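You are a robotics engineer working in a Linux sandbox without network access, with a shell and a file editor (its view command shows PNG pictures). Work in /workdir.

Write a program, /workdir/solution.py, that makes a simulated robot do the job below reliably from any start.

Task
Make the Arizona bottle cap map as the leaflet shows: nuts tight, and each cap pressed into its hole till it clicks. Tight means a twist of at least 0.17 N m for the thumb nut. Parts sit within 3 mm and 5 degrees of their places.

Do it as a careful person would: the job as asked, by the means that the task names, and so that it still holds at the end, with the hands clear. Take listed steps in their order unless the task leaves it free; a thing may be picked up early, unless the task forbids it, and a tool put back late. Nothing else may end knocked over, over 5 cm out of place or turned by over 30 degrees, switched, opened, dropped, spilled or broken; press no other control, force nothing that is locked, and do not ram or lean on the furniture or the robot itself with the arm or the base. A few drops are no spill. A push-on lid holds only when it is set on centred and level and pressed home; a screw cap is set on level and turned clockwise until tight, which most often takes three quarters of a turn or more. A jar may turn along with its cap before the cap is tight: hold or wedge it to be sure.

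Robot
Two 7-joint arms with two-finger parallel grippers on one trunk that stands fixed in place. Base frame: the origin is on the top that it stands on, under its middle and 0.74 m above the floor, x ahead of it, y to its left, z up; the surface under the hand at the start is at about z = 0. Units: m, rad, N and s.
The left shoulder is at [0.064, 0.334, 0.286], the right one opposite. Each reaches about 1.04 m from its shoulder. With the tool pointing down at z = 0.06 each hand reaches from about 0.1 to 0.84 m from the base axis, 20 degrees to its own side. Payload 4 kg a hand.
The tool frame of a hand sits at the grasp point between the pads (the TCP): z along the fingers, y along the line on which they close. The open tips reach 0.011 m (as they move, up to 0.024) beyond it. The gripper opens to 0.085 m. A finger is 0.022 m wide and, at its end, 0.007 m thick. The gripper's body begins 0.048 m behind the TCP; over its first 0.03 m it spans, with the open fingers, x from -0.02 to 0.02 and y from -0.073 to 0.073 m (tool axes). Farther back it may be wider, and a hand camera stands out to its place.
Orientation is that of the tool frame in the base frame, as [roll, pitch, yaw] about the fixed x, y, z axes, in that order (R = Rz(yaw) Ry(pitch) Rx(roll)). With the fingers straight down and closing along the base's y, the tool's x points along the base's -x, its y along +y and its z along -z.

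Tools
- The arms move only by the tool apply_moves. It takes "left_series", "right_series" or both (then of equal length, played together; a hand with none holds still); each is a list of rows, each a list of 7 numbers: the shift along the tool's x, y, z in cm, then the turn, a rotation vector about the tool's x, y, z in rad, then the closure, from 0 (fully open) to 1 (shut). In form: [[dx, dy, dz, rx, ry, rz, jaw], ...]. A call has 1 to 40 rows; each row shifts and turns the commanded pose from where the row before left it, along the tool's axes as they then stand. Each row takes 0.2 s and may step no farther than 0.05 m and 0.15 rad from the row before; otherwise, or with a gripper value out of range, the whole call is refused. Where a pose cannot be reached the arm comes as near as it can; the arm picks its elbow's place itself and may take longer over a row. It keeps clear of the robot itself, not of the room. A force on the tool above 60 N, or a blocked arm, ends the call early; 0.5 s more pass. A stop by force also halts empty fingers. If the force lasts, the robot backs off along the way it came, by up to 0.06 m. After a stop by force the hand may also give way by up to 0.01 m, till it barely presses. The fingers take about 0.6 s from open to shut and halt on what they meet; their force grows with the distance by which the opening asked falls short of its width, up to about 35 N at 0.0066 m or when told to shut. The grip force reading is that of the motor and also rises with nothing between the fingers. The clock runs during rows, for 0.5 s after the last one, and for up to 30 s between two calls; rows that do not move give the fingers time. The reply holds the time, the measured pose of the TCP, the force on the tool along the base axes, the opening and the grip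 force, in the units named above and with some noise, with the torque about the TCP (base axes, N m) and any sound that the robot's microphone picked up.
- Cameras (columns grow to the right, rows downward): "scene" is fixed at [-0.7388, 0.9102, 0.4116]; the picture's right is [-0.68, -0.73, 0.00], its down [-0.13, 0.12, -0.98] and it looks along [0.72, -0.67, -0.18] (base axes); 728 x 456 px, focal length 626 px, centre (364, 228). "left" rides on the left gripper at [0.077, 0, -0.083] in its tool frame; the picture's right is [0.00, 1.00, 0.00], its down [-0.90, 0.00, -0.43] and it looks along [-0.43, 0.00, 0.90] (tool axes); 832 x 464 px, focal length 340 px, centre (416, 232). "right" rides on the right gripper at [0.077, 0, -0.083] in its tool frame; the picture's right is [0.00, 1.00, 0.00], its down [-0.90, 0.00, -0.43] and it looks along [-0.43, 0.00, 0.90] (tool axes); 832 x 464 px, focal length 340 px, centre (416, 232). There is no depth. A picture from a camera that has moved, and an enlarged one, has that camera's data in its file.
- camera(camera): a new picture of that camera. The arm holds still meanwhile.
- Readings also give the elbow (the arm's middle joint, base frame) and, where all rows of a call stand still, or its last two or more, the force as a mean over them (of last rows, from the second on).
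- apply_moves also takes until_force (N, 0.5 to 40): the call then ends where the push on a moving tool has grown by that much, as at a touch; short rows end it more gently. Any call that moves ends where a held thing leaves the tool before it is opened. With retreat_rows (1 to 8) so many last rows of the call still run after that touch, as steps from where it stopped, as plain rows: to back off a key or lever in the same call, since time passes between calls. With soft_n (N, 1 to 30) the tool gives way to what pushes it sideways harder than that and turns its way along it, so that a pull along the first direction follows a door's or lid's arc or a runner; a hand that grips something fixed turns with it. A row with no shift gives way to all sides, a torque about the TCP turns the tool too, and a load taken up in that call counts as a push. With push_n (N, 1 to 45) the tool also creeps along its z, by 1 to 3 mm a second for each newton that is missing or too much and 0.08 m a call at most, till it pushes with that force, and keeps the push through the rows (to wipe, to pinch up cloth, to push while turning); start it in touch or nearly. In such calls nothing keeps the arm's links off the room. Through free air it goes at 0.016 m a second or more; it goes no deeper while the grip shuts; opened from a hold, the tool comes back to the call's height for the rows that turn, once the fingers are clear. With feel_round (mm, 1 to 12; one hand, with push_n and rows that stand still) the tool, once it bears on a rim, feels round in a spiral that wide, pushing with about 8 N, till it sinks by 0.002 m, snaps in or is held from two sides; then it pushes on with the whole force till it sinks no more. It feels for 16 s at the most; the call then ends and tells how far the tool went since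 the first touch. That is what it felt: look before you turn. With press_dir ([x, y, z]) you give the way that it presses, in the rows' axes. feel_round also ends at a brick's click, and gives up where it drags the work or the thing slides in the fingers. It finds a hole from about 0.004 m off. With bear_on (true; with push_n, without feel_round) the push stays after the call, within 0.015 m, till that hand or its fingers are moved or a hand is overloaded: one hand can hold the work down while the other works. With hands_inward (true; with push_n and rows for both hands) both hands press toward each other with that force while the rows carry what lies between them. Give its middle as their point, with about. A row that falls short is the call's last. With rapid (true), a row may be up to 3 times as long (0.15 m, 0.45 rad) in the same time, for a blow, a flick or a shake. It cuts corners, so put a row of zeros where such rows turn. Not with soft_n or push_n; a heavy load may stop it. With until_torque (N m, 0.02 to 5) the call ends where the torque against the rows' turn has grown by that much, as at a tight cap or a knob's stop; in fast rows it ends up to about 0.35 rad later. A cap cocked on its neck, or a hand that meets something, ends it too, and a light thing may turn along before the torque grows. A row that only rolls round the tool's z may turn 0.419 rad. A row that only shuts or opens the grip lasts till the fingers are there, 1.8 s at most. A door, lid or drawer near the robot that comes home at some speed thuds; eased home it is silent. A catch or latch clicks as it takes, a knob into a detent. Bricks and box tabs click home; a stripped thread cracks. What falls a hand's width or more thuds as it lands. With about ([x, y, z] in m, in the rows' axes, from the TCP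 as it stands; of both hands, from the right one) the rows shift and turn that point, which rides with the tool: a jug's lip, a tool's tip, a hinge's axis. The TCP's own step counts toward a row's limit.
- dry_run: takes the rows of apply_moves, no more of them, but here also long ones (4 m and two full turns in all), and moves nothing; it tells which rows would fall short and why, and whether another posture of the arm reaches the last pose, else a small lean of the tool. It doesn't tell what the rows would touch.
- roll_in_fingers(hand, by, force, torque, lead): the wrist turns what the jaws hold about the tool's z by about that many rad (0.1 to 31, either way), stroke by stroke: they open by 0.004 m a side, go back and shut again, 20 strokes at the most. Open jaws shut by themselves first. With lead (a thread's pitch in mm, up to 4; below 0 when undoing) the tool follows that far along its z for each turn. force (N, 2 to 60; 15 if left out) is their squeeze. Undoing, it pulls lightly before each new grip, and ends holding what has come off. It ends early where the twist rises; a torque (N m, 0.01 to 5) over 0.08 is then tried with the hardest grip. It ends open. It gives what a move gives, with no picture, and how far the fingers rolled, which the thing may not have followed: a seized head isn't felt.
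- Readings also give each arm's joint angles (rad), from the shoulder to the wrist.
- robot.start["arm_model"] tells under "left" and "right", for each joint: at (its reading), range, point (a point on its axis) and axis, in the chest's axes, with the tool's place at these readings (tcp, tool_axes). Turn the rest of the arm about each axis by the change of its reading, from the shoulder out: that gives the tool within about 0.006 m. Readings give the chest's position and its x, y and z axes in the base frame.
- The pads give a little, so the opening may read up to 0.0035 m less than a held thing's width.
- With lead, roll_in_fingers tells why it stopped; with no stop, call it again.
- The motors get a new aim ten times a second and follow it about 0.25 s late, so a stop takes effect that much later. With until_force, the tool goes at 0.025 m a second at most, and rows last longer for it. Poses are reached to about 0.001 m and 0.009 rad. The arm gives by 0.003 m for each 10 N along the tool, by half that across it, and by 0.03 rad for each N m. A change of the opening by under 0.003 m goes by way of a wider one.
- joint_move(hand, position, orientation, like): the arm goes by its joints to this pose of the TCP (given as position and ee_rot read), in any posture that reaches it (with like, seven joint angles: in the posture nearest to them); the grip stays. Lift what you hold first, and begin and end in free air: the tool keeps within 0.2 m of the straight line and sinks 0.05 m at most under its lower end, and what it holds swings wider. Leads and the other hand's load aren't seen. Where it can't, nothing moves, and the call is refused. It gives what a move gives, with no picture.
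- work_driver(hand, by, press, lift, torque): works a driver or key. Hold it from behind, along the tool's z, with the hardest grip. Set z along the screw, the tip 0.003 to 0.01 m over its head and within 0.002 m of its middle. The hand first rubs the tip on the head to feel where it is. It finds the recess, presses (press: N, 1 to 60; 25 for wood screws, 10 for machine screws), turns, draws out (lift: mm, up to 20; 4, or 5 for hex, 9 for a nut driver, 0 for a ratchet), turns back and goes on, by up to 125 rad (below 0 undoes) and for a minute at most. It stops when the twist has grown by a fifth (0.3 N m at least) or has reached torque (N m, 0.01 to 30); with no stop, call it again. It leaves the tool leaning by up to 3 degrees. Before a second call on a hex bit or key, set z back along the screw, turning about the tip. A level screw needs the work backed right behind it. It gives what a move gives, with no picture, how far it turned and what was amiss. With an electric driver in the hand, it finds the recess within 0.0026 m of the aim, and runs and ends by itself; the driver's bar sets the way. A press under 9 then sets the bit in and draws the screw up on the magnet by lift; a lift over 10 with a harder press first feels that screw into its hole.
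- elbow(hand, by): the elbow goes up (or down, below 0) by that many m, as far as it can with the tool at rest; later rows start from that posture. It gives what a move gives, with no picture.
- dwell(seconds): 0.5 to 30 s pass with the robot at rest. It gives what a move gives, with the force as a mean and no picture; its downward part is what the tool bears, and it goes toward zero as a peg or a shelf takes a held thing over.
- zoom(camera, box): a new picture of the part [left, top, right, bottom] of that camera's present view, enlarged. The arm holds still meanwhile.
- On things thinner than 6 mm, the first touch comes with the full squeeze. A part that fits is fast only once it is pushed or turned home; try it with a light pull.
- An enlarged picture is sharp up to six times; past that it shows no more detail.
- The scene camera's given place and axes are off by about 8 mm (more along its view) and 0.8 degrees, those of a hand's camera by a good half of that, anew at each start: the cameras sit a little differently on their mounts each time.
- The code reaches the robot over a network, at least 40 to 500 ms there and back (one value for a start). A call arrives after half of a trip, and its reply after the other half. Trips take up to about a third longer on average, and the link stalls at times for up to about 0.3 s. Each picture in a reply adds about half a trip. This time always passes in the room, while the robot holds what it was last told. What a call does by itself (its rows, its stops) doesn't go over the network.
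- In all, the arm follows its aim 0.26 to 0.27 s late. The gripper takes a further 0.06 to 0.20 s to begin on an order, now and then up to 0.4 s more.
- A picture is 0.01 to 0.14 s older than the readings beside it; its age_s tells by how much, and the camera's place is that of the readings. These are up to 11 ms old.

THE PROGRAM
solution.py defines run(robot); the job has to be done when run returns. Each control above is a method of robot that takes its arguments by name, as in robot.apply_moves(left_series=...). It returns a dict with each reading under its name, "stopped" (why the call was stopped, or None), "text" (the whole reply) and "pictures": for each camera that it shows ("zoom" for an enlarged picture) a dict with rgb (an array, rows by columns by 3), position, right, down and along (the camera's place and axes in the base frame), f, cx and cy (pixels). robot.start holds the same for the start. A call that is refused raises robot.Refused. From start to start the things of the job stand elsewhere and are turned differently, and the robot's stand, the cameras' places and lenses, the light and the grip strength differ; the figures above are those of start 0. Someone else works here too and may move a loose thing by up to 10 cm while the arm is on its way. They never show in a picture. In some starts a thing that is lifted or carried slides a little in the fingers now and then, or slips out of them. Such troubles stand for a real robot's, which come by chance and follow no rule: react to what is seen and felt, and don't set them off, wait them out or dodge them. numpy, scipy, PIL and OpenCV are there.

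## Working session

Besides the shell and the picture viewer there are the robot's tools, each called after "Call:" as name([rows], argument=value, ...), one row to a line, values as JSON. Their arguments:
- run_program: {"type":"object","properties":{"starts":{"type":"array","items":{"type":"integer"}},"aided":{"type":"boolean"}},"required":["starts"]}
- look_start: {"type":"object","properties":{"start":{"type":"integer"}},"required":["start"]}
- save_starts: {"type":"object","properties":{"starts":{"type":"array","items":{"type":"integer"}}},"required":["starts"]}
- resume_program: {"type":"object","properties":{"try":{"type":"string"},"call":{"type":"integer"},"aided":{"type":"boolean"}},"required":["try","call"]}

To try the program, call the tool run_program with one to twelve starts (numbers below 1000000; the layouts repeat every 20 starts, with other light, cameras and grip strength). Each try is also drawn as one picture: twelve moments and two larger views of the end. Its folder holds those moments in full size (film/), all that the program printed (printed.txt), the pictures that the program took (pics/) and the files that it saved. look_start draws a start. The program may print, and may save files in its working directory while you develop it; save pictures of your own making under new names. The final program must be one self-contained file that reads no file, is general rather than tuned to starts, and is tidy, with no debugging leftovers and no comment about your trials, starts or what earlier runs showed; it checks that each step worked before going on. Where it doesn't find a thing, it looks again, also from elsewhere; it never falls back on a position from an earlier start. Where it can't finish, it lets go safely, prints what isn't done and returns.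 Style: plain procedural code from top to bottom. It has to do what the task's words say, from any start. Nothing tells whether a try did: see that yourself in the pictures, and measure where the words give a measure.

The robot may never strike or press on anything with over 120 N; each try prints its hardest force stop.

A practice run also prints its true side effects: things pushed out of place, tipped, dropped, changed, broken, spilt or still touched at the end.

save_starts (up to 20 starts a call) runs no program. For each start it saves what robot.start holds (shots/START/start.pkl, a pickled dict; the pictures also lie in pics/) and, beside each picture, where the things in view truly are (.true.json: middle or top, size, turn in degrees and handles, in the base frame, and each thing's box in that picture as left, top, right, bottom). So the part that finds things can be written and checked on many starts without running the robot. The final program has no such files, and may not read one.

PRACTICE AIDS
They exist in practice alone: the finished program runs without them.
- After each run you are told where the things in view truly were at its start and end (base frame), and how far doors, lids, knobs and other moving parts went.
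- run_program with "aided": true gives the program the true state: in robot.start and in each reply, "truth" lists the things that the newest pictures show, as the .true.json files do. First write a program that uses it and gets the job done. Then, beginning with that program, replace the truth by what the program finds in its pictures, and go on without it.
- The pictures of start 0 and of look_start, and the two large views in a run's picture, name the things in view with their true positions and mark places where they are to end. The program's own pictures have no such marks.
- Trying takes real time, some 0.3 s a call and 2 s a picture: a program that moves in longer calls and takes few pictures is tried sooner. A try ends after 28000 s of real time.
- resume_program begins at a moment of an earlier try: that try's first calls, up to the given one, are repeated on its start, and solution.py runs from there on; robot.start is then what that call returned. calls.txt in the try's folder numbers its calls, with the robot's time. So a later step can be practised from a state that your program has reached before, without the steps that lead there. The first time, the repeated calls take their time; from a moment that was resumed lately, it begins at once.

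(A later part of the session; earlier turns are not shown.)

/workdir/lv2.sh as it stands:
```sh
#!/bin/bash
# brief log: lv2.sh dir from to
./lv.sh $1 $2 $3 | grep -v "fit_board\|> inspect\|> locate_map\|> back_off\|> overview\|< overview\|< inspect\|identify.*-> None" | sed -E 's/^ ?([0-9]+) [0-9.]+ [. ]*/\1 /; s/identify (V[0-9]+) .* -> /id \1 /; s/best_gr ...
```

```bash
cd /workdir; ls; wc -l src/*.py; cat mk.sh; cat lv3.sh
```

```text
__pycache__
an12.py
an13.py
cal1.py
cal2.py
cases.pkl
data.py
dev.py
dev2.py
dev3.py
e1.py
e10.py
e11.py
e12.py
e12a.py
e13.py
e13a.py
e14.py
e15.py
e2.py
e3.py
e4.py
e5.py
e6.py
e7.py
e8.py
e8lib.py
e9.py
ed.py
fake.py
idchk.py
lg.sh
lib0.py
lv.sh
lv2.sh
lv3.sh
m1.py
m2.py
m3.py
m4.py
mk.sh
mont.py
mounts.pkl
o1.txt
o2.txt
old
pics
pv.py
py
runs
scenes.pkl
sh.py
shots
sim.py
solution.py
src
st5.py
start0
summ.py
t1.py
t10.py
t11.py
t12.py
t13.py
t14.py
t15.py
t16.py
t17.py
t18.py
t19.py
t2.py
t20.py
t21.py
t22.py
t23.py
t24.py
t25.py
t26.py
t27.py
t28.py
t29.py
t3.py
t30.py
t31.py
t32.py
t33.out
t33.py
t34.py
t35.py
t4.py
t5.py
t6.py
t7.py
t8.py
t9.py
tr.py
und.py
v
vis0.py
x5L.npy
   107 src/a_head.py
   226 src/b_kin.py
   170 src/c_move.py
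   136 src/d_cam.py
    98 src/e_edges.py
    98 src/e_fit.py
    64 src/f_calib.py
    44 src/g_room.py
   212 src/h_parts.py
   141 src/i_boards.py
   124 src/j_stock.py
   236 src/k_plan.py
   211 src/l_hold.py
   250 src/m_steps.py
    18 src/y_begin.py
    56 src/z_main.py
  2191 total
#!/bin/bash
cd /workdir; cat src/[a-y]_*.py "${@:-src/z_main.py}" > solution.py; python3 -m py_compile solution.py
#!/bin/bash
# very brief log: lv3.sh dir from to
W=400 ./lv2.sh $1 $2 $3 | grep -v "identify\|seen_on_seat\|make_out.*-> None\|poise\|refit_held\|plan_put\|find_stud\|> lower_\|! . z .* g [0-9.]* *$\|> press_home\|> screw_down\|plan_roll\|fit_cutout \[\|fit_cutout V\|torque" | sed -E 's/make_out (V[0-9]+) .* -> /see /; s/look_at_cap [a-z]+ [0-9]+ -> /cap /; s/! . z .* \[.heard: (.*)\]/\1/; s/> drag [a-z]*\(.*\) /drag /; s/touch [a-z]+ \[[^]]*\] /touch /; s/plan\(//; s/plan_set_down \[[^]]*\] ->/down/; s/ ! . z .*LEFT.*//; s/PRINT .*slipped.*/SLIP/' | grep -v "^[0-9]* *$" | grep -v "^[0-9]* cap \|pick True\|SLIP\|touch 2 \|snap.$" | sed -E "s/ side -?[0-9]+ \[[^]]*\]//; s/\[-0. -0. -1.\]/DOWN/; s/> set_down.*//; s/> draw_clear.*/CLEAR/; s/INDIRECT/I/; s/([.][0-9]{3})[0-9]/\1/g" | grep -v "^[0-9]* *$" | cut -c1-${W:-110} | tr '\n' '|' | sed 's/ *|/|/g; s/|\([0-9]* > fit_\)/\n\1/g'; echo
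```

```bash
cd /workdir; cat src/a_head.py src/b_kin.py src/c_move.py src/d_cam.py
```

```text
"""Assemble the Arizona bottle cap map: spacers, cutout, thumb nuts, then the caps."""
from collections import Counter

import cv2
import numpy as np
from scipy.optimize import least_squares
from scipy.spatial.transform import Rotation

HANDS = ("right", "left")
UP = np.array([0.0, 0.0, 1.0])

# The hand.
FULL_OPEN = 0.085
LENS = np.array([0.077, 0.0, -0.083])
LENS_TILT = 0.445
LENS_AXES = np.array([[0, 1, 0], [-np.cos(LENS_TILT), 0, -np.sin(LENS_TILT)], [-np.sin(LENS_TILT), 0, np.cos(LENS_TILT)]])
WRIST_LENGTH = 0.31
REST = {"right": np.array([-0.1, -0.48, 0.0, 1.42, 0.0, 1.71, 1.57]),
        "left": np.array([-0.25, -0.6, 0.0, 1.45, 0.0, 1.8, 1.57])}
OVERVIEW = (("left", (0.33, 0.24, 0.43), 200), ("left", (0.40, 0.10, 0.45), -10), ("left", (0.22, -0.10, 0.43), -110),
            ("right", (0.43, -0.24, 0.43), 10), ("right", (0.34, -0.22, 0.43), 170))

# The kit. Places on the map are (east, north) from the middle of the cutout.
SIZE = {"spacer": (0.009, 0.012), "nut": (0.0125, 0.015), "cap": (0.0155, 0.0063)}
RING_RADIUS = 0.0093
RING_EDGES = (0.00875, 0.0099)
PROFILES = {"spacer": ((3.8, -6), (8.5, -6), (9, -5.5), (9, 5.5), (8.5, 6), (3.8, 6)),
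            "nut": ((3.5, -7.5), (11.5, -7.5), (12.4, -6.5), (12.4, 6.5), (11.5, 7.5)),
            "cap": ((15.5, -3.1), (13.4, 2.3), (12.6, 3.1), (9.9, 3.1), (8.75, 3.1))}
CAP_INSIDE = (0.0126, 0.0023)
SQUARE = np.array([(-1, -1), (1, -1), (1, 1), (-1, 1)])
PLAQUE_CORNERS = SQUARE * [0.125, 0.140]
PLAQUE_TOP = 0.020
STUD_TOP = 0.047
TRAY_CORNERS = SQUARE * [0.123, 0.150]
TRAY_TOP = 0.010
PEG_TOP = 0.0181
PEG_RADIUS = 0.012
CAP_TOP_ON_PEG = 0.0243
CUTOUT_BOUNDS = SQUARE * [0.101, 0.120]
CUTOUT_THICKNESS = 0.006
CUTOUT_BALANCE = np.array([0.0075, 0.0044])
CUTOUT_TOP_ON_REST = 0.044
MAP_TOP = PLAQUE_TOP + SIZE["spacer"][1] + CUTOUT_THICKNESS
STUDS = np.array([(-56.1, 101.0), (82.8, 101.0), (21.9, -96.0)]) / 1000
HOLES = np.array([(-13.05, 96.6), (39.8, 96.7), (-40.05, 55.8), (13.4, 55.85), (66.8, 55.85),
                  (-40.0, 8.95), (13.4, 9.0), (66.85, 9.05), (-40.1, -35.9), (13.35, -35.9),
                  (66.85, -35.9), (-24.1, -75.9), (69.0, -86.0)]) / 1000
HOLE_RIMS = ((0.0165, 0.0), (0.0134, -0.0019))
MAP_ON_PLAQUE = np.array([-0.0015, 0.0056])
HOLE_COLOURS = ("yellow", "yellow", "red", "yellow", "red", "red", "white", "red",
                "blue", "blue", "blue", "blue", "blue")
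OUTLINE = np.array([(-74.5, 120), (101, 120), (101, -120), (30.2, -120), (-101, -71), (-98.2, -61.2),
                    (-91, -59.7), (-89.1, -52), (-97.1, -47), (-98.1, -33.2), (-91.1, -24), (-88.1, -4.1),
                    (-78.4, 5.1), (-86.9, 13.9), (-95.1, 30.5), (-94.2, 38.7), (-97, 56.9), (-98.9, 81.2),
                    (-86.9, 82.8), (-80.9, 78.4), (-74.5, 86)]) / 1000
LETTERING = ((-0.11, -0.13), (-0.012, -0.114))
SEAT_HEIGHT = {"spacer": 0.026, "nut": 0.0455, "cap": 0.039}
THREAD_PITCH = 0.001
TONES = {"nut": (0.85, 0.2), "white": (0.03, 0.02), "red": (0.2, 1.25), "yellow": (1.9, 0.18), "blue": (-0.6, -0.42)}
AREA = ((0.0, -0.6), (0.7, 0.7))
LEAFLET_HALF = 0.213
LEAFLET_HEIGHT = 0.265
LEAFLET_LEAN = 0.155
LEAFLET_DEPTH = 0.195

# How the parts are handled.
HOVER = 0.06
SEAT_HOVER = {"spacer": 0.06, "nut": 0.045, "cap": 0.03}
SIDES = np.arange(24) * np.pi / 12
LEANS = np.radians([0, -8, 8, -15, 15, -22, 22, -30, 30, -40, 40, 50, 60])
TIPS_ABOVE_FOOT = {"spacer": 0.0025, "nut": 0.0045}
SKIRT_LEAN = 0.41
SKIRT_SQUEEZE = 0.0238
RIM_SQUEEZE = 0.027
CAP_RELEASE = 0.0345
FACE_ROLL = 0.7
NUDGES = np.array([(0, 0), (0, 0.0015), (0, 0.003), (0.004, 0), (-0.004, 0)])
DRAW_REACH = 0.024
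DRAG_PUSH = 4
RELAY_COST = 3.0
SURE_SCORE = {"spacer": 0.37, "nut": 0.39, "cap": 0.34}
LEAN_RANGE = np.radians([-60, 74])
HOLE_PAIRS = ((5, 6), (6, 7), (3, 6), (6, 9), (2, 3), (3, 4), (8, 9), (9, 10), (2, 5), (5, 8), (4, 7), (7, 10))
NUT_GRIP_HEIGHT = MAP_TOP + 0.0285
NUT_WIDTH = 0.0246
RUNNING_SQUEEZE = 15
TIGHT = 0.18
CUTOUT = ("cutout", 0)
STEPS = ([("spacer", place) for place in range(3)] + [CUTOUT] + [("nut", place) for place in range(3)]
         + [(name, place) for place, name in enumerate(HOLE_COLOURS)])

world = {}


class Trouble(Exception):
    """A step went wrong, and may be tried again."""


class Refusal(Trouble):
    """The robot would not carry out a call."""


class Missing(Trouble):
    """A part is nowhere to be found."""


# ---------------------------------------------------------------- geometry

def unit(v):
    return v / np.maximum(np.linalg.norm(v, axis=-1, keepdims=True), 1e-12)


def wrap(angle):
    return (angle + np.pi) % (2 * np.pi) - np.pi


def heading(angle):
    angle = np.asarray(angle, float)
    return np.stack([np.cos(angle), np.sin(angle), np.zeros_like(angle)], -1)


def turned(points, angle):
    c, s = np.cos(angle), np.sin(angle)
    return np.asarray(points) @ np.array([[c, s], [-s, c]])


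def placed(pose, points, z=None):
    """Points of a flat thing with pose (x, y, yaw), in the base frame."""
    flat = turned(points, pose[2]) + pose[:2]
    return flat if z is None else np.concatenate([flat, np.full(flat.shape[:-1] + (1,), z)], -1)


def tool_axes(side, lean=0.0):
    """Fingers down with the camera toward azimuth side, leaned about the closing line."""
    side, lean = np.broadcast_arrays(np.asarray(side, float), np.asarray(lean, float))
    out = heading(side)
    c, s = np.cos(lean)[..., None], np.sin(lean)[..., None]
    return np.stack([c * out + s * UP, heading(side - np.pi / 2), s * out - c * UP], -1)


def side_of(tool):
    return np.arctan2(tool[1, 0], tool[0, 0])


def lean_of(tool):
    return np.arcsin(tool[..., 2, 0])


def tip_reach(opening):
    """How far the finger tips stand beyond the TCP."""
    return float(np.interp(opening, [0, 0.017, 0.026, 0.034, 0.051, 0.068, 0.085],
                           [0.0241, 0.0243, 0.0239, 0.0232, 0.0208, 0.0168, 0.0108]))


# ---------------------------------------------------------------- arm model

def forward(hand, joints):
    """Joint points, joint axes, TCP and tool axes for an array of postures."""
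    model = world["robot"].start["arm_model"][hand]
    joints = np.atleast_2d(joints)
    turn = np.tile(np.eye(3), (len(joints), 1, 1))
    shift = np.tile(np.array(world["robot"].start["chest position"], float), (len(joints), 1))
    points, axes = [], []
    for i in range(7):
        point, axis = np.array(model["point"][i]), unit(np.array(model["axis"][i]))
        points.append(turn @ point + shift)
        axes.append(turn @ axis)
        step = Rotation.from_rotvec(np.outer(joints[:, i] - model["at"][i], axis)).as_matrix()
        turn = turn @ step
        shift = points[-1] - turn @ point
    tool = Rotation.from_matrix(np.array(model["tool_axes"]).T).as_matrix()
    return np.stack(points, 1), np.stack(axes, 1), turn @ np.array(model["tcp"]) + shift, turn @ tool


def postures(hand, tcp, tool, swing):
    """Elbow-up postures for tool poses, with the third joint at swing, and how well each suits the arm."""
    points, axes, _, _ = forward(hand, np.zeros(7))
    reach = tcp - WRIST_LENGTH * tool[:, :, 2] - points[0, 1]
    ahead = np.cross(axes[0, 1], UP)
    joints = np.tile([0.0, 0.5, 0.0, 1.7, 0.0, 0.9, 0.0], (len(tcp), 1))
    joints[:, 0] = np.sign(axes[0, 0, 2]) * wrap(np.arctan2(reach[:, 1], reach[:, 0]) - np.arctan2(ahead[1], ahead[0]))
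    joints[:, 2] = swing
    _, axes, _, now = forward(hand, joints)
    roll = np.arctan2((tool[:, :, 0] * now[:, :, 1]).sum(1), (tool[:, :, 0] * now[:, :, 0]).sum(1))
    joints[:, 6] = roll * np.sign((axes[:, 6] * now[:, :, 2]).sum(1))
    free = [0, 1, 3, 4, 5, 6]
    for _ in range(22):
        points, axes, at, now = forward(hand, joints)
        error = np.hstack([tcp - at, 0.25 * Rotation.from_matrix(tool @ now.transpose(0, 2, 1)).as_rotvec()])
        slope = np.concatenate([np.cross(axes, at[:, None] - points), 0.25 * axes], 2)[:, free]
        step = np.linalg.solve(slope @ slope.transpose(0, 2, 1) + 1e-4 * np.eye(6), slope @ error[..., None])[..., 0]
        joints[:, free] += step / np.maximum(1, np.abs(step).max(1, keepdims=True) / 0.4)
    joints = wrap(joints)
    limits = np.array(world["robot"].start["arm_model"][hand]["range"])
    spare = np.minimum(joints - limits[:, 0], limits[:, 1] - joints) - [0.1, 0.1, 0.1, 0.05, 0.15, 0.08, 0.15]
    good = (np.linalg.norm(error, axis=1) < 0.001) & (spare.min(1) > 0) & (joints[:, 3] > 0.35)
    awkward = (np.maximum(0, 0.25 - spare).sum(1) * 2 + 2 * np.maximum(0, 0.5 - np.abs(joints[:, 5]))
               + np.maximum(0, 0.8 - joints[:, 3]) + 0.4 * np.abs(joints[:, 2]) + 0.15 * np.abs(joints[:, 4]))
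    return joints, np.where(good, awkward, np.inf)


def hand_balls(opening):
    """Balls (x, y, z, radius) in the tool frame that cover the hand above its finger pads."""
    balls = [(0, 0, z, 0.040) for z in (-0.115, -0.15, -0.19, -0.23)]
    balls += [(0, 0, -0.07, 0.028), (-0.036, 0, -0.092, 0.024), (-0.036, 0, -0.112, 0.024),
              (0.082, 0, -0.100, 0.022), (0.05, 0, -0.118, 0.012)]
    balls += [(0.058, y, -0.152, 0.024) for y in (-0.028, 0, 0.028)]
    knuckle = tip_reach(opening) - 0.048
    for sign in (-1, 1):
        balls += [(0, sign * (opening / 2 + 0.014), knuckle, 0.019),
                  (0, sign * (0.034 + opening / 4), knuckle - 0.024, 0.020),
                  (0, sign * (0.046 + opening / 8), knuckle - 0.048, 0.020)]
    return np.array(balls, float)


def finger_balls(opening):
    """Balls in the tool frame that cover the two fingers."""
    tip = tip_reach(opening)
    rows = [(0.0035, 0.0035, 0.0036), (0.006, 0.013, 0.006), (0.007, 0.026, 0.008)]
    return np.array([(x * (0.011 - radius), sign * (opening / 2 + out), tip - back, radius)
                     for sign in (-1, 1) for out, back, radius in rows for x in (-1, 0, 1)])


def carried(balls, tcp, tool):
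    """Centres of tool-frame balls for an array of tool poses."""
    return tcp[:, None] + balls[:, :3] @ tool.transpose(0, 2, 1)


def arm_balls(hand, joints):
    """Centres and radii of balls over the links from the upper arm to the wrist, with the tool pose."""
    points, _, tcp, tool = forward(hand, joints)
    shoulder, elbow, wrist = points[:, 1], points[:, 3], points[:, 5]
    centres = [shoulder + t * (elbow - shoulder) for t in (0.2, 0.4, 0.6, 0.8, 1)]
    centres += [elbow + t * (wrist - elbow) for t in (0.25, 0.5, 0.75, 1)] + [wrist + 0.045 * tool[:, :, 2]]
    radii = [0.062, 0.056, 0.056, 0.062, 0.072, 0.06, 0.05, 0.05, 0.058, 0.05]
    return np.stack(centres, 1), np.array(radii), tcp, tool


# ---------------------------------------------------------------- clearance

def from_segment(points, a, b):
    a, b = np.array(a, float), np.array(b, float)
    t = np.clip((points - a) @ (b - a) / ((b - a) @ (b - a)), 0, 1)
    return np.linalg.norm(points - a - t[..., None] * (b - a), axis=-1)


def outside(*gaps):
    gaps = np.stack(np.broadcast_arrays(*gaps))
    return np.linalg.norm(np.maximum(gaps, 0), axis=0) + np.minimum(gaps.max(0), 0)


def from_outline(points, corners):
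    """Distance of flat points from a polygon, below zero inside it."""
    gaps, inside = np.inf, False
    for (x, y), (dx, dy) in zip(corners, np.roll(corners, -1, 0) - corners):
        u, v = points[..., 0] - x, points[..., 1] - y
        t = np.clip((u * dx + v * dy) / (dx * dx + dy * dy), 0, 1)
        gaps = np.minimum(gaps, (u - t * dx) ** 2 + (v - t * dy) ** 2)
        inside = inside ^ (((v > 0) != (v > dy)) & ((u * dy < v * dx) == (dy > 0)))
    return np.where(inside, -1, 1) * np.sqrt(gaps)


def from_block(points, pose, corners, top):
    return outside(from_outline(turned(points[..., :2] - pose[:2], -pose[2]), corners), points[..., 2] - top)


def from_post(points, at, radius, top):
    return outside(np.linalg.norm(points[..., :2] - at[:2], axis=-1) - radius, points[..., 2] - top)


def from_room(points):
    """Distance from the walls with their shelf and window, the leaflet and the robot's mast."""
    x, y, z = points[..., 0], points[..., 1], points[..., 2]
    back, side = world["back wall"] - x, y - world["side wall"]
    foot, half = world["leaflet"]
    local = turned(points[..., :2] - foot[:2], -foot[2])
    face = (z * LEAFLET_LEAN - local[..., 0] * LEAFLET_HEIGHT) / np.hypot(LEAFLET_LEAN, LEAFLET_HEIGHT)
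    wedge = np.maximum.reduce([face, z - LEAFLET_HEIGHT, local[..., 0] - LEAFLET_DEPTH])
    return np.minimum.reduce([
        back, side, outside(back - 0.225, 0.79 - z), outside(side - 0.069, x - world["sill end"], 0.48 - z, z - 0.6),
        outside(side - 0.025, x - world["sill end"], 0.48 - z),
        outside(wedge, np.abs(local[..., 1]) - half),
        from_segment(points, (-0.012, 0, 0.1), (-0.19, 0, 0.8)) - 0.024,
        outside(np.abs(x + 0.025) - 0.1, np.abs(y) - 0.035, z - 0.125),
        from_post(points, np.zeros(2), 0.05, 0.08)])


def from_kit(points, but=None):
    """Distance from the table and what lies on it, leaving out one part."""
    gaps = [points[..., 2]]
    gaps += [from_block(points, *block) for block in world["blocks"].values()]
    gaps += [from_post(points, *post) for posts in world["posts"].values() for post in posts]
    for part in world["loose"]:
        if part is not but:
            radius, height = SIZE[part["kind"]]
            lying = np.sqrt(max(0, 1 - part["axis"][2] ** 2))
            top = part["centre"][2] + radius * lying + height / 2 * abs(part["axis"][2])
            gaps.append(from_post(points, part["centre"], radius + 0.003 * lying, top))
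    return np.minimum.reduce(gaps)


def clearance(hand, joints, opening, other_joints):
    """For each posture, the least gap between the arm, fingers aside, and everything else."""
    links, link_radii, tcp, tool = arm_balls(hand, joints)
    balls = hand_balls(opening)
    centres = np.concatenate([links, carried(balls, tcp, tool)], 1)
    radii = np.concatenate([link_radii, balls[:, 3]])
    gaps = from_room(centres)
    gaps[:, len(link_radii):] = np.minimum(gaps[:, len(link_radii):], from_kit(centres[:, len(link_radii):]) + 0.006)
    theirs, their_radii, their_tcp, their_tool = arm_balls(other_hand(hand), other_joints)
    their_hand = their_tcp[0] - np.outer([0.0, 0.08, 0.15, 0.22], their_tool[0, :, 2])
    for centre, radius in zip([*theirs[0], *their_hand], [*their_radii, 0.06, 0.1, 0.085, 0.045]):
        gaps = np.minimum(gaps, np.linalg.norm(centres - centre, axis=-1) - radius - 0.01)
    for name in HANDS:
        base = world["bases"][name]
        column = np.minimum(from_post(centres, base, 0.05, 0.28),
                            np.linalg.norm(centres - [*base, 0.285], axis=-1) - 0.075)
        first = 7 if name == hand else 0
        gaps[:, first:] = np.minimum(gaps, column)[:, first:]
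    gaps = (gaps - radii).min(1)
    for posture in world["blocked"][hand]:
        theirs, _, their_tcp, _ = arm_balls(hand, posture)
        apart = np.maximum(np.linalg.norm(links - theirs, axis=-1).max(1), np.linalg.norm(tcp - their_tcp, axis=-1))
        gaps = np.minimum(gaps, 0.3 * apart - 0.01)
    return gaps


def finger_clearance(tcp, tool, balls, but=None):
    centres = carried(balls, tcp, tool)
    return (np.minimum(from_room(centres), from_kit(centres, but)) - balls[:, 3]).min(1)


# ---------------------------------------------------------------- moving

def other_hand(hand):
    return HANDS[1 - HANDS.index(hand)]


def reading(hand, name):
    return world["reply"][hand + "_" + name]


def joints_of(hand):
    return np.array(reading(hand, "joint angles"), float)


def pose_of(hand):
    return np.array(reading(hand, "position")), Rotation.from_euler("xyz", reading(hand, "ee_rot")).as_matrix()


def is_empty(hand):
    return reading(hand, "gripper_width") < world["asked opening"][hand] + 0.0012


def call(control, **arguments):
    """Use a control that moves, keep its readings, and notice a click or a part that slips out."""
    try:
        reply = world["reply"] = getattr(world["robot"], control)(**arguments)
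    except world["robot"].Refused as refusal:
        raise Refusal(f"{control} was refused: {refusal}") from None
    world["clicked"] |= "snap" in reply["text"]
    held = world["held"]
    if held and (is_empty(held["hand"]) or "left the tool" in (reply["stopped"] or "")):
        world["held"] = None
        world["lost at"].append(pose_of(held["hand"])[0])
        raise Trouble(f"the {held['name']} slipped out of the {held['hand']} hand")
    return reply


def play(hand, steps, **options):
    """Run rows of (shift in m, turn in rad), both in the tool's axes, at the present grip."""
    closure = float(np.clip(1 - world["asked opening"][hand] / FULL_OPEN, 0, 1))
    rows = [[*(100 * float(v) for v in step[:3]), *(float(v) for v in step[3:]), closure] for step in steps]
    return call("apply_moves", **{hand + "_series": rows}, **options)


def set_jaws(hand, opening):
    world["asked opening"][hand] = opening
    return play(hand, np.zeros((1, 6)))


def slide(hand, tcp, tool=None, step=0.03, **options):
    """Move the tool along a straight line."""
    at, axes = pose_of(hand)
    turn = np.zeros(3) if tool is None else Rotation.from_matrix(axes.T @ tool).as_rotvec()
    count = int(np.clip(np.ceil(max(np.linalg.norm(tcp - at) / step, np.linalg.norm(turn) / 0.12)), 1, 40))
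    steps = []
    for _ in range(count):
        steps.append([*(axes.T @ (tcp - at) / count), *(turn / count)])
        axes = axes @ Rotation.from_rotvec(turn / count).as_matrix()
    return play(hand, steps, **options)


def lift(hand, height, step=0.02):
    return slide(hand, pose_of(hand)[0] + height * UP, step=step)


def settle(hand, tcp, tool):
    """Slide to a pose, and correct what the arm leaves over."""
    for share in (1, 0.6, *[0.5] * 7):
        at, axes = pose_of(hand)
        turn = Rotation.from_matrix(axes.T @ tool).as_rotvec()
        if np.linalg.norm((at - tcp)[:2]) < 0.00055 and abs(at[2] - tcp[2]) < 0.0007 and np.linalg.norm(turn) < 0.009:
            return
        if slide(hand, at + share * (tcp - at), axes @ Rotation.from_rotvec(share * turn).as_matrix())["stopped"]:
            raise Trouble(f"the {hand} hand met something")


def way_is_free(hand, start, goal, margin):
    """Whether the joints can go straight from one posture to the other."""
    t = np.linspace(0, 1, 8 + int(16 * np.abs(goal - start).max()))[:, None]
    joints = start + t * (goal - start)
    _, _, tcp, tool = forward(hand, joints)
    opening = reading(hand, "gripper_width")
    load = world["held"]["balls"] if world["held"] and world["held"]["hand"] == hand else []
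    gaps = np.minimum(clearance(hand, joints, opening, joints_of(other_hand(hand))),
                      finger_clearance(tcp, tool, np.vstack([finger_balls(opening), *load])))
    wanted = np.interp(t[:, 0], [0, 0.3, 0.7, 1], [min(gaps[0], margin), margin, margin, min(gaps[-1], margin)]) - 0.004
    stray = from_segment(tcp, tcp[0], tcp[-1] + 1e-6).max()
    return (gaps >= wanted).all() and stray < 0.17 and tcp[:, 2].min() > min(tcp[0, 2], tcp[-1, 2]) - 0.035


def detours(hand, start, goal, spread):
    """Free postures around the straight way between two others, the nearest first, and last the start with its elbow upright."""
    random = world["random"]
    vias = start + np.clip(random.uniform(-0.3, 1.3, (300, 1)), 0, 1) * (goal - start)
    change = spread * random.uniform([-0.7, -0.7, -0.2, -0.7, 0, 0, 0], [0.7, 0.15, 0.2, 0.5, 0, 0, 0], (300, 7))
    change[:, 5] = -change[:, 1] - change[:, 3]
    vias += change * random.uniform(0.1, 1, (300, 1))
    vias[::2, 6] = random.choice([start[6], goal[6]], 150)
    limits = np.array(world["robot"].start["arm_model"][hand]["range"])
    vias = vias[((vias > limits[:, 0] + 0.05) & (vias < limits[:, 1] - 0.05)).all(1) & (vias[:, 3] > 0.35)]
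    vias = vias[clearance(hand, vias, reading(hand, "gripper_width"), joints_of(other_hand(hand))) > 0.02]
    upright, awkward = postures(hand, forward(hand, start)[2], tool_axes([0.0]), 0.0)
    upright[:, 6] = start[6]
    order = np.argsort(np.linalg.norm(vias - start, axis=1) + np.linalg.norm(vias - goal, axis=1))
    return [*vias[order], *upright[np.isfinite(awkward)]]


def route(hand, goal):
    """Postures that lead to the goal, by way of one or two others where the straight way is not free."""
    start = joints_of(hand)
    for margin, spread in ((0.018, 1), (0.013, 1.4), (0.007, 1.4)):
        if way_is_free(hand, start, goal, margin):
            return [goal]
        firsts, lasts = [], []
        for via in detours(hand, start, goal, spread):
            first, last = way_is_free(hand, start, via, margin), way_is_free(hand, via, goal, margin)
            if first and last:
                return [via, goal]
            firsts += [via] * int(first)
            lasts += [via] * int(last)
        for first in firsts[::max(1, len(firsts) // 15)]:
            for last in lasts[::max(1, len(lasts) // 15)]:
                if way_is_free(hand, first, last, margin):
                    return [first, last, goal]
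    raise Trouble(f"no free way for the {hand} arm")


def move_joints(hand, posture):
    """Go straight to a posture by the joints, and tell why the arm did not get there, if it did not."""
    _, _, tcp, tool = forward(hand, posture)
    reply = call("joint_move", hand=hand, position=tcp[0].tolist(), like=posture.tolist(),
                 orientation=Rotation.from_matrix(tool[0]).as_euler("xyz").tolist())
    return reply["stopped"] or ("it fell short" if np.linalg.norm(pose_of(hand)[0] - tcp[0]) > 0.02 else "")


def swing(hand, posture, splits=3):
    """Go to a posture; where the robot refuses, by way of the one halfway. A blocked arm goes back, and shuns that spot."""
    start = joints_of(hand)
    try:
        why = move_joints(hand, posture)
    except Refusal:
        if not splits:
            raise
        swing(hand, (start + posture) / 2, splits - 1)
        return swing(hand, posture, splits - 1)
    if "left the tool" in why:
        why = move_joints(hand, posture)
    if why:
        world["blocked"][hand].append(joints_of(hand))
        move_joints(hand, start)
        raise Trouble(f"the {hand} arm was stopped on its way: {why}")


def travel(hand, goal):
    """Go to a posture, clear of everything known."""
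    for posture in route(hand, goal):
        swing(hand, posture)


def at_rest(hand):
    return np.abs(joints_of(hand) - REST[hand])[:6].max() < 0.1


def make_room(hand):
    """Take the other arm out of the way of this one."""
    other = other_hand(hand)
    if not at_rest(other):
        travel(other, np.append(REST[other][:6], joints_of(other)[6]))


# ---------------------------------------------------------------- cameras

def mounted(picture, mount):
    """The camera of a picture, corrected by how it truly sits on its mount."""
    given = Rotation.from_matrix(np.array([picture["right"], picture["down"], picture["along"]]).T).as_matrix()
    return {"at": np.array(picture["position"]) + given @ mount[:3],
            "axes": given @ Rotation.from_rotvec(mount[3:]).as_matrix(),
            "f": picture["f"], "centre": np.array([picture["cx"], picture["cy"]])}


def tool_of(picture):
    """The pose of the tool when its camera took a picture."""
    tool = np.array([picture["right"], picture["down"], picture["along"]]).T @ LENS_AXES
    return np.array(picture["position"]) - tool @ LENS, tool


def as_view(hand, picture, opening):
    view = mounted(picture, world["mount"][hand])
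    view.update(hand=hand, picture=picture, opening=opening, rgb=picture["rgb"].astype(np.float32))
    return view


def project(view, points):
    local = (np.asarray(points) - view["at"]) @ view["axes"]
    return local[..., :2] / np.maximum(local[..., 2:], 1e-3) * view["f"] + view["centre"]


def on_level(view, pixels, z):
    """Where the rays through pixels meet the level plane at z."""
    flat = (np.asarray(pixels, float) - view["centre"]) / view["f"]
    rays = np.concatenate([flat, np.ones_like(flat[..., :1])], -1) @ view["axes"].T
    return view["at"] + rays * (z - view["at"][2]) / rays[..., 2:]


def present_view(hand):
    """The hand's camera as it stands now, without taking a picture."""
    tcp, tool = pose_of(hand)
    right, down, along = LENS_AXES @ tool.T
    picture = dict(world["robot"].start["pictures"][hand], position=tcp + tool @ LENS, right=right, down=down, along=along)
    return as_view(hand, picture, reading(hand, "gripper_width"))


def in_tool_frame(view):
    tcp, tool = pose_of(view["hand"])
    return dict(view, at=(view["at"] - tcp) @ tool, axes=tool.T @ view["axes"], free=unblocked(view))


def snap(hand, target=None, width=0.06):
    """A picture of the hand's camera; with a target, enlarged to show that width around it."""
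    if target is None:
        picture = world["robot"].camera(camera=hand)["pictures"][hand]
    else:
        view = present_view(hand)
        size = np.array(view["rgb"].shape[1::-1], float)
        half = size / 2 * np.clip(width * view["f"] / ((target - view["at"]) @ view["axes"][:, 2]) / size[1], 0.17, 1)
        middle = np.clip(project(view, target), half, size - half)
        box = [*(middle - half).tolist(), *(middle + half).tolist()]
        picture = world["robot"].zoom(camera=hand, box=box)["pictures"]["zoom"]
    return as_view(hand, picture, reading(hand, "gripper_width"))


def look_from(hand, lens, sides, leans=(LENS_TILT,)):
    """Take the camera to a place, with the first side and lean that the arm can take there."""
    side, lean = (v.ravel() for v in np.meshgrid(sides, leans))
    tools = tool_axes(side, lean)
    joints, awkward = postures(hand, np.asarray(lens) - tools @ LENS, tools, 0.0)
    fits = np.isfinite(awkward) & (clearance(hand, joints, reading(hand, "gripper_width"), REST[other_hand(hand)]) > 0.011)
    if not fits.any():
        raise Trouble(f"the {hand} camera cannot get to {np.round(lens, 2)}")
    travel(hand, joints[fits.argmax()])


def hidden(lens, points):
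    """Whether the room or the robot's stand lies between a lens and points."""
    blocked = False
    for t in np.linspace(0, 0.85, 12) ** 1.5:
        way = points + t * (lens - points)
        gaps = [from_room(way)] + [from_post(way, base, 0.05, 0.36) for base in world["bases"].values()]
        blocked = blocked | (np.minimum.reduce(gaps) < 0.004)
    return blocked


def plan_look(hand, target, distance, sides=SIDES, leans=(0.0, 0.22, LENS_TILT, 0.8)):
    """The cheapest posture in which the camera faces a target, and its cost."""
    side, lean, scale = (v.ravel() for v in np.meshgrid(sides, leans, (1, 1.3)))
    tool = tool_axes(side, lean)
    lens = target - (distance * scale)[:, None] * (tool @ LENS_AXES[2])
    tcp, opening = lens - tool @ LENS, reading(hand, "gripper_width")
    joints, cost = postures(hand, tcp, tool, 0.0)
    gaps = np.minimum(clearance(hand, joints, opening, REST[other_hand(hand)]), finger_clearance(tcp, tool, finger_balls(opening)))
    cost += 0.15 * np.abs(joints - joints_of(hand)).max(1) + 2 * (scale - 1) + 30 * np.maximum(0, 0.03 - gaps)
    cost[(gaps < 0.012) | hidden(lens, target + 0.01 * UP)] = np.inf
    return joints[cost.argmin()], cost.min()


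def can_look(target, distance, **choices):
    return any(np.isfinite(plan_look(hand, target, distance, **choices)[1]) for hand in HANDS)


def look_at(target, distance, hands=HANDS, **choices):
    """Bring a camera to face a target, and tell whose it is."""
    plans = {hand: plan_look(hand, target, distance, **choices) for hand in hands}
    hand = min(hands, key=lambda name: plans[name][1] + 0.5 * (not at_rest(other_hand(name))))
    if np.isinf(plans[hand][1]):
        raise Trouble(f"no camera can be brought to look at {np.round(target, 2)}")
    make_room(hand)
    travel(hand, plans[hand][0])
    return hand


def watcher(target):
    """The hand whose camera already has a good sight of a place, if any."""
    for hand in HANDS:
        view = present_view(hand)
        way = view["at"] - target
        if (np.linalg.norm(way) < 0.36 and unit(way)[2] > 0.8 and not hidden(view["at"], target + 0.01 * UP)
                and in_sight(view, target + 0.025 * heading(SIDES)).all()):
            return hand
    return None


def close_up(target, width=0.08):
    return snap(watcher(target) or look_at(target, 0.26), target, width)


def overview():
    """Pictures of the whole work area."""
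    views = []
    for hand, lens, side in OVERVIEW:
        make_room(hand)
        look_from(hand, lens + world["random"].uniform(-0.012, 0.012, 3), np.radians(side + np.array([0, 20, -20, 45, -45])))
        if world["asked opening"][hand] < FULL_OPEN:
            set_jaws(hand, FULL_OPEN)
        views.append(snap(hand))
    return views
```

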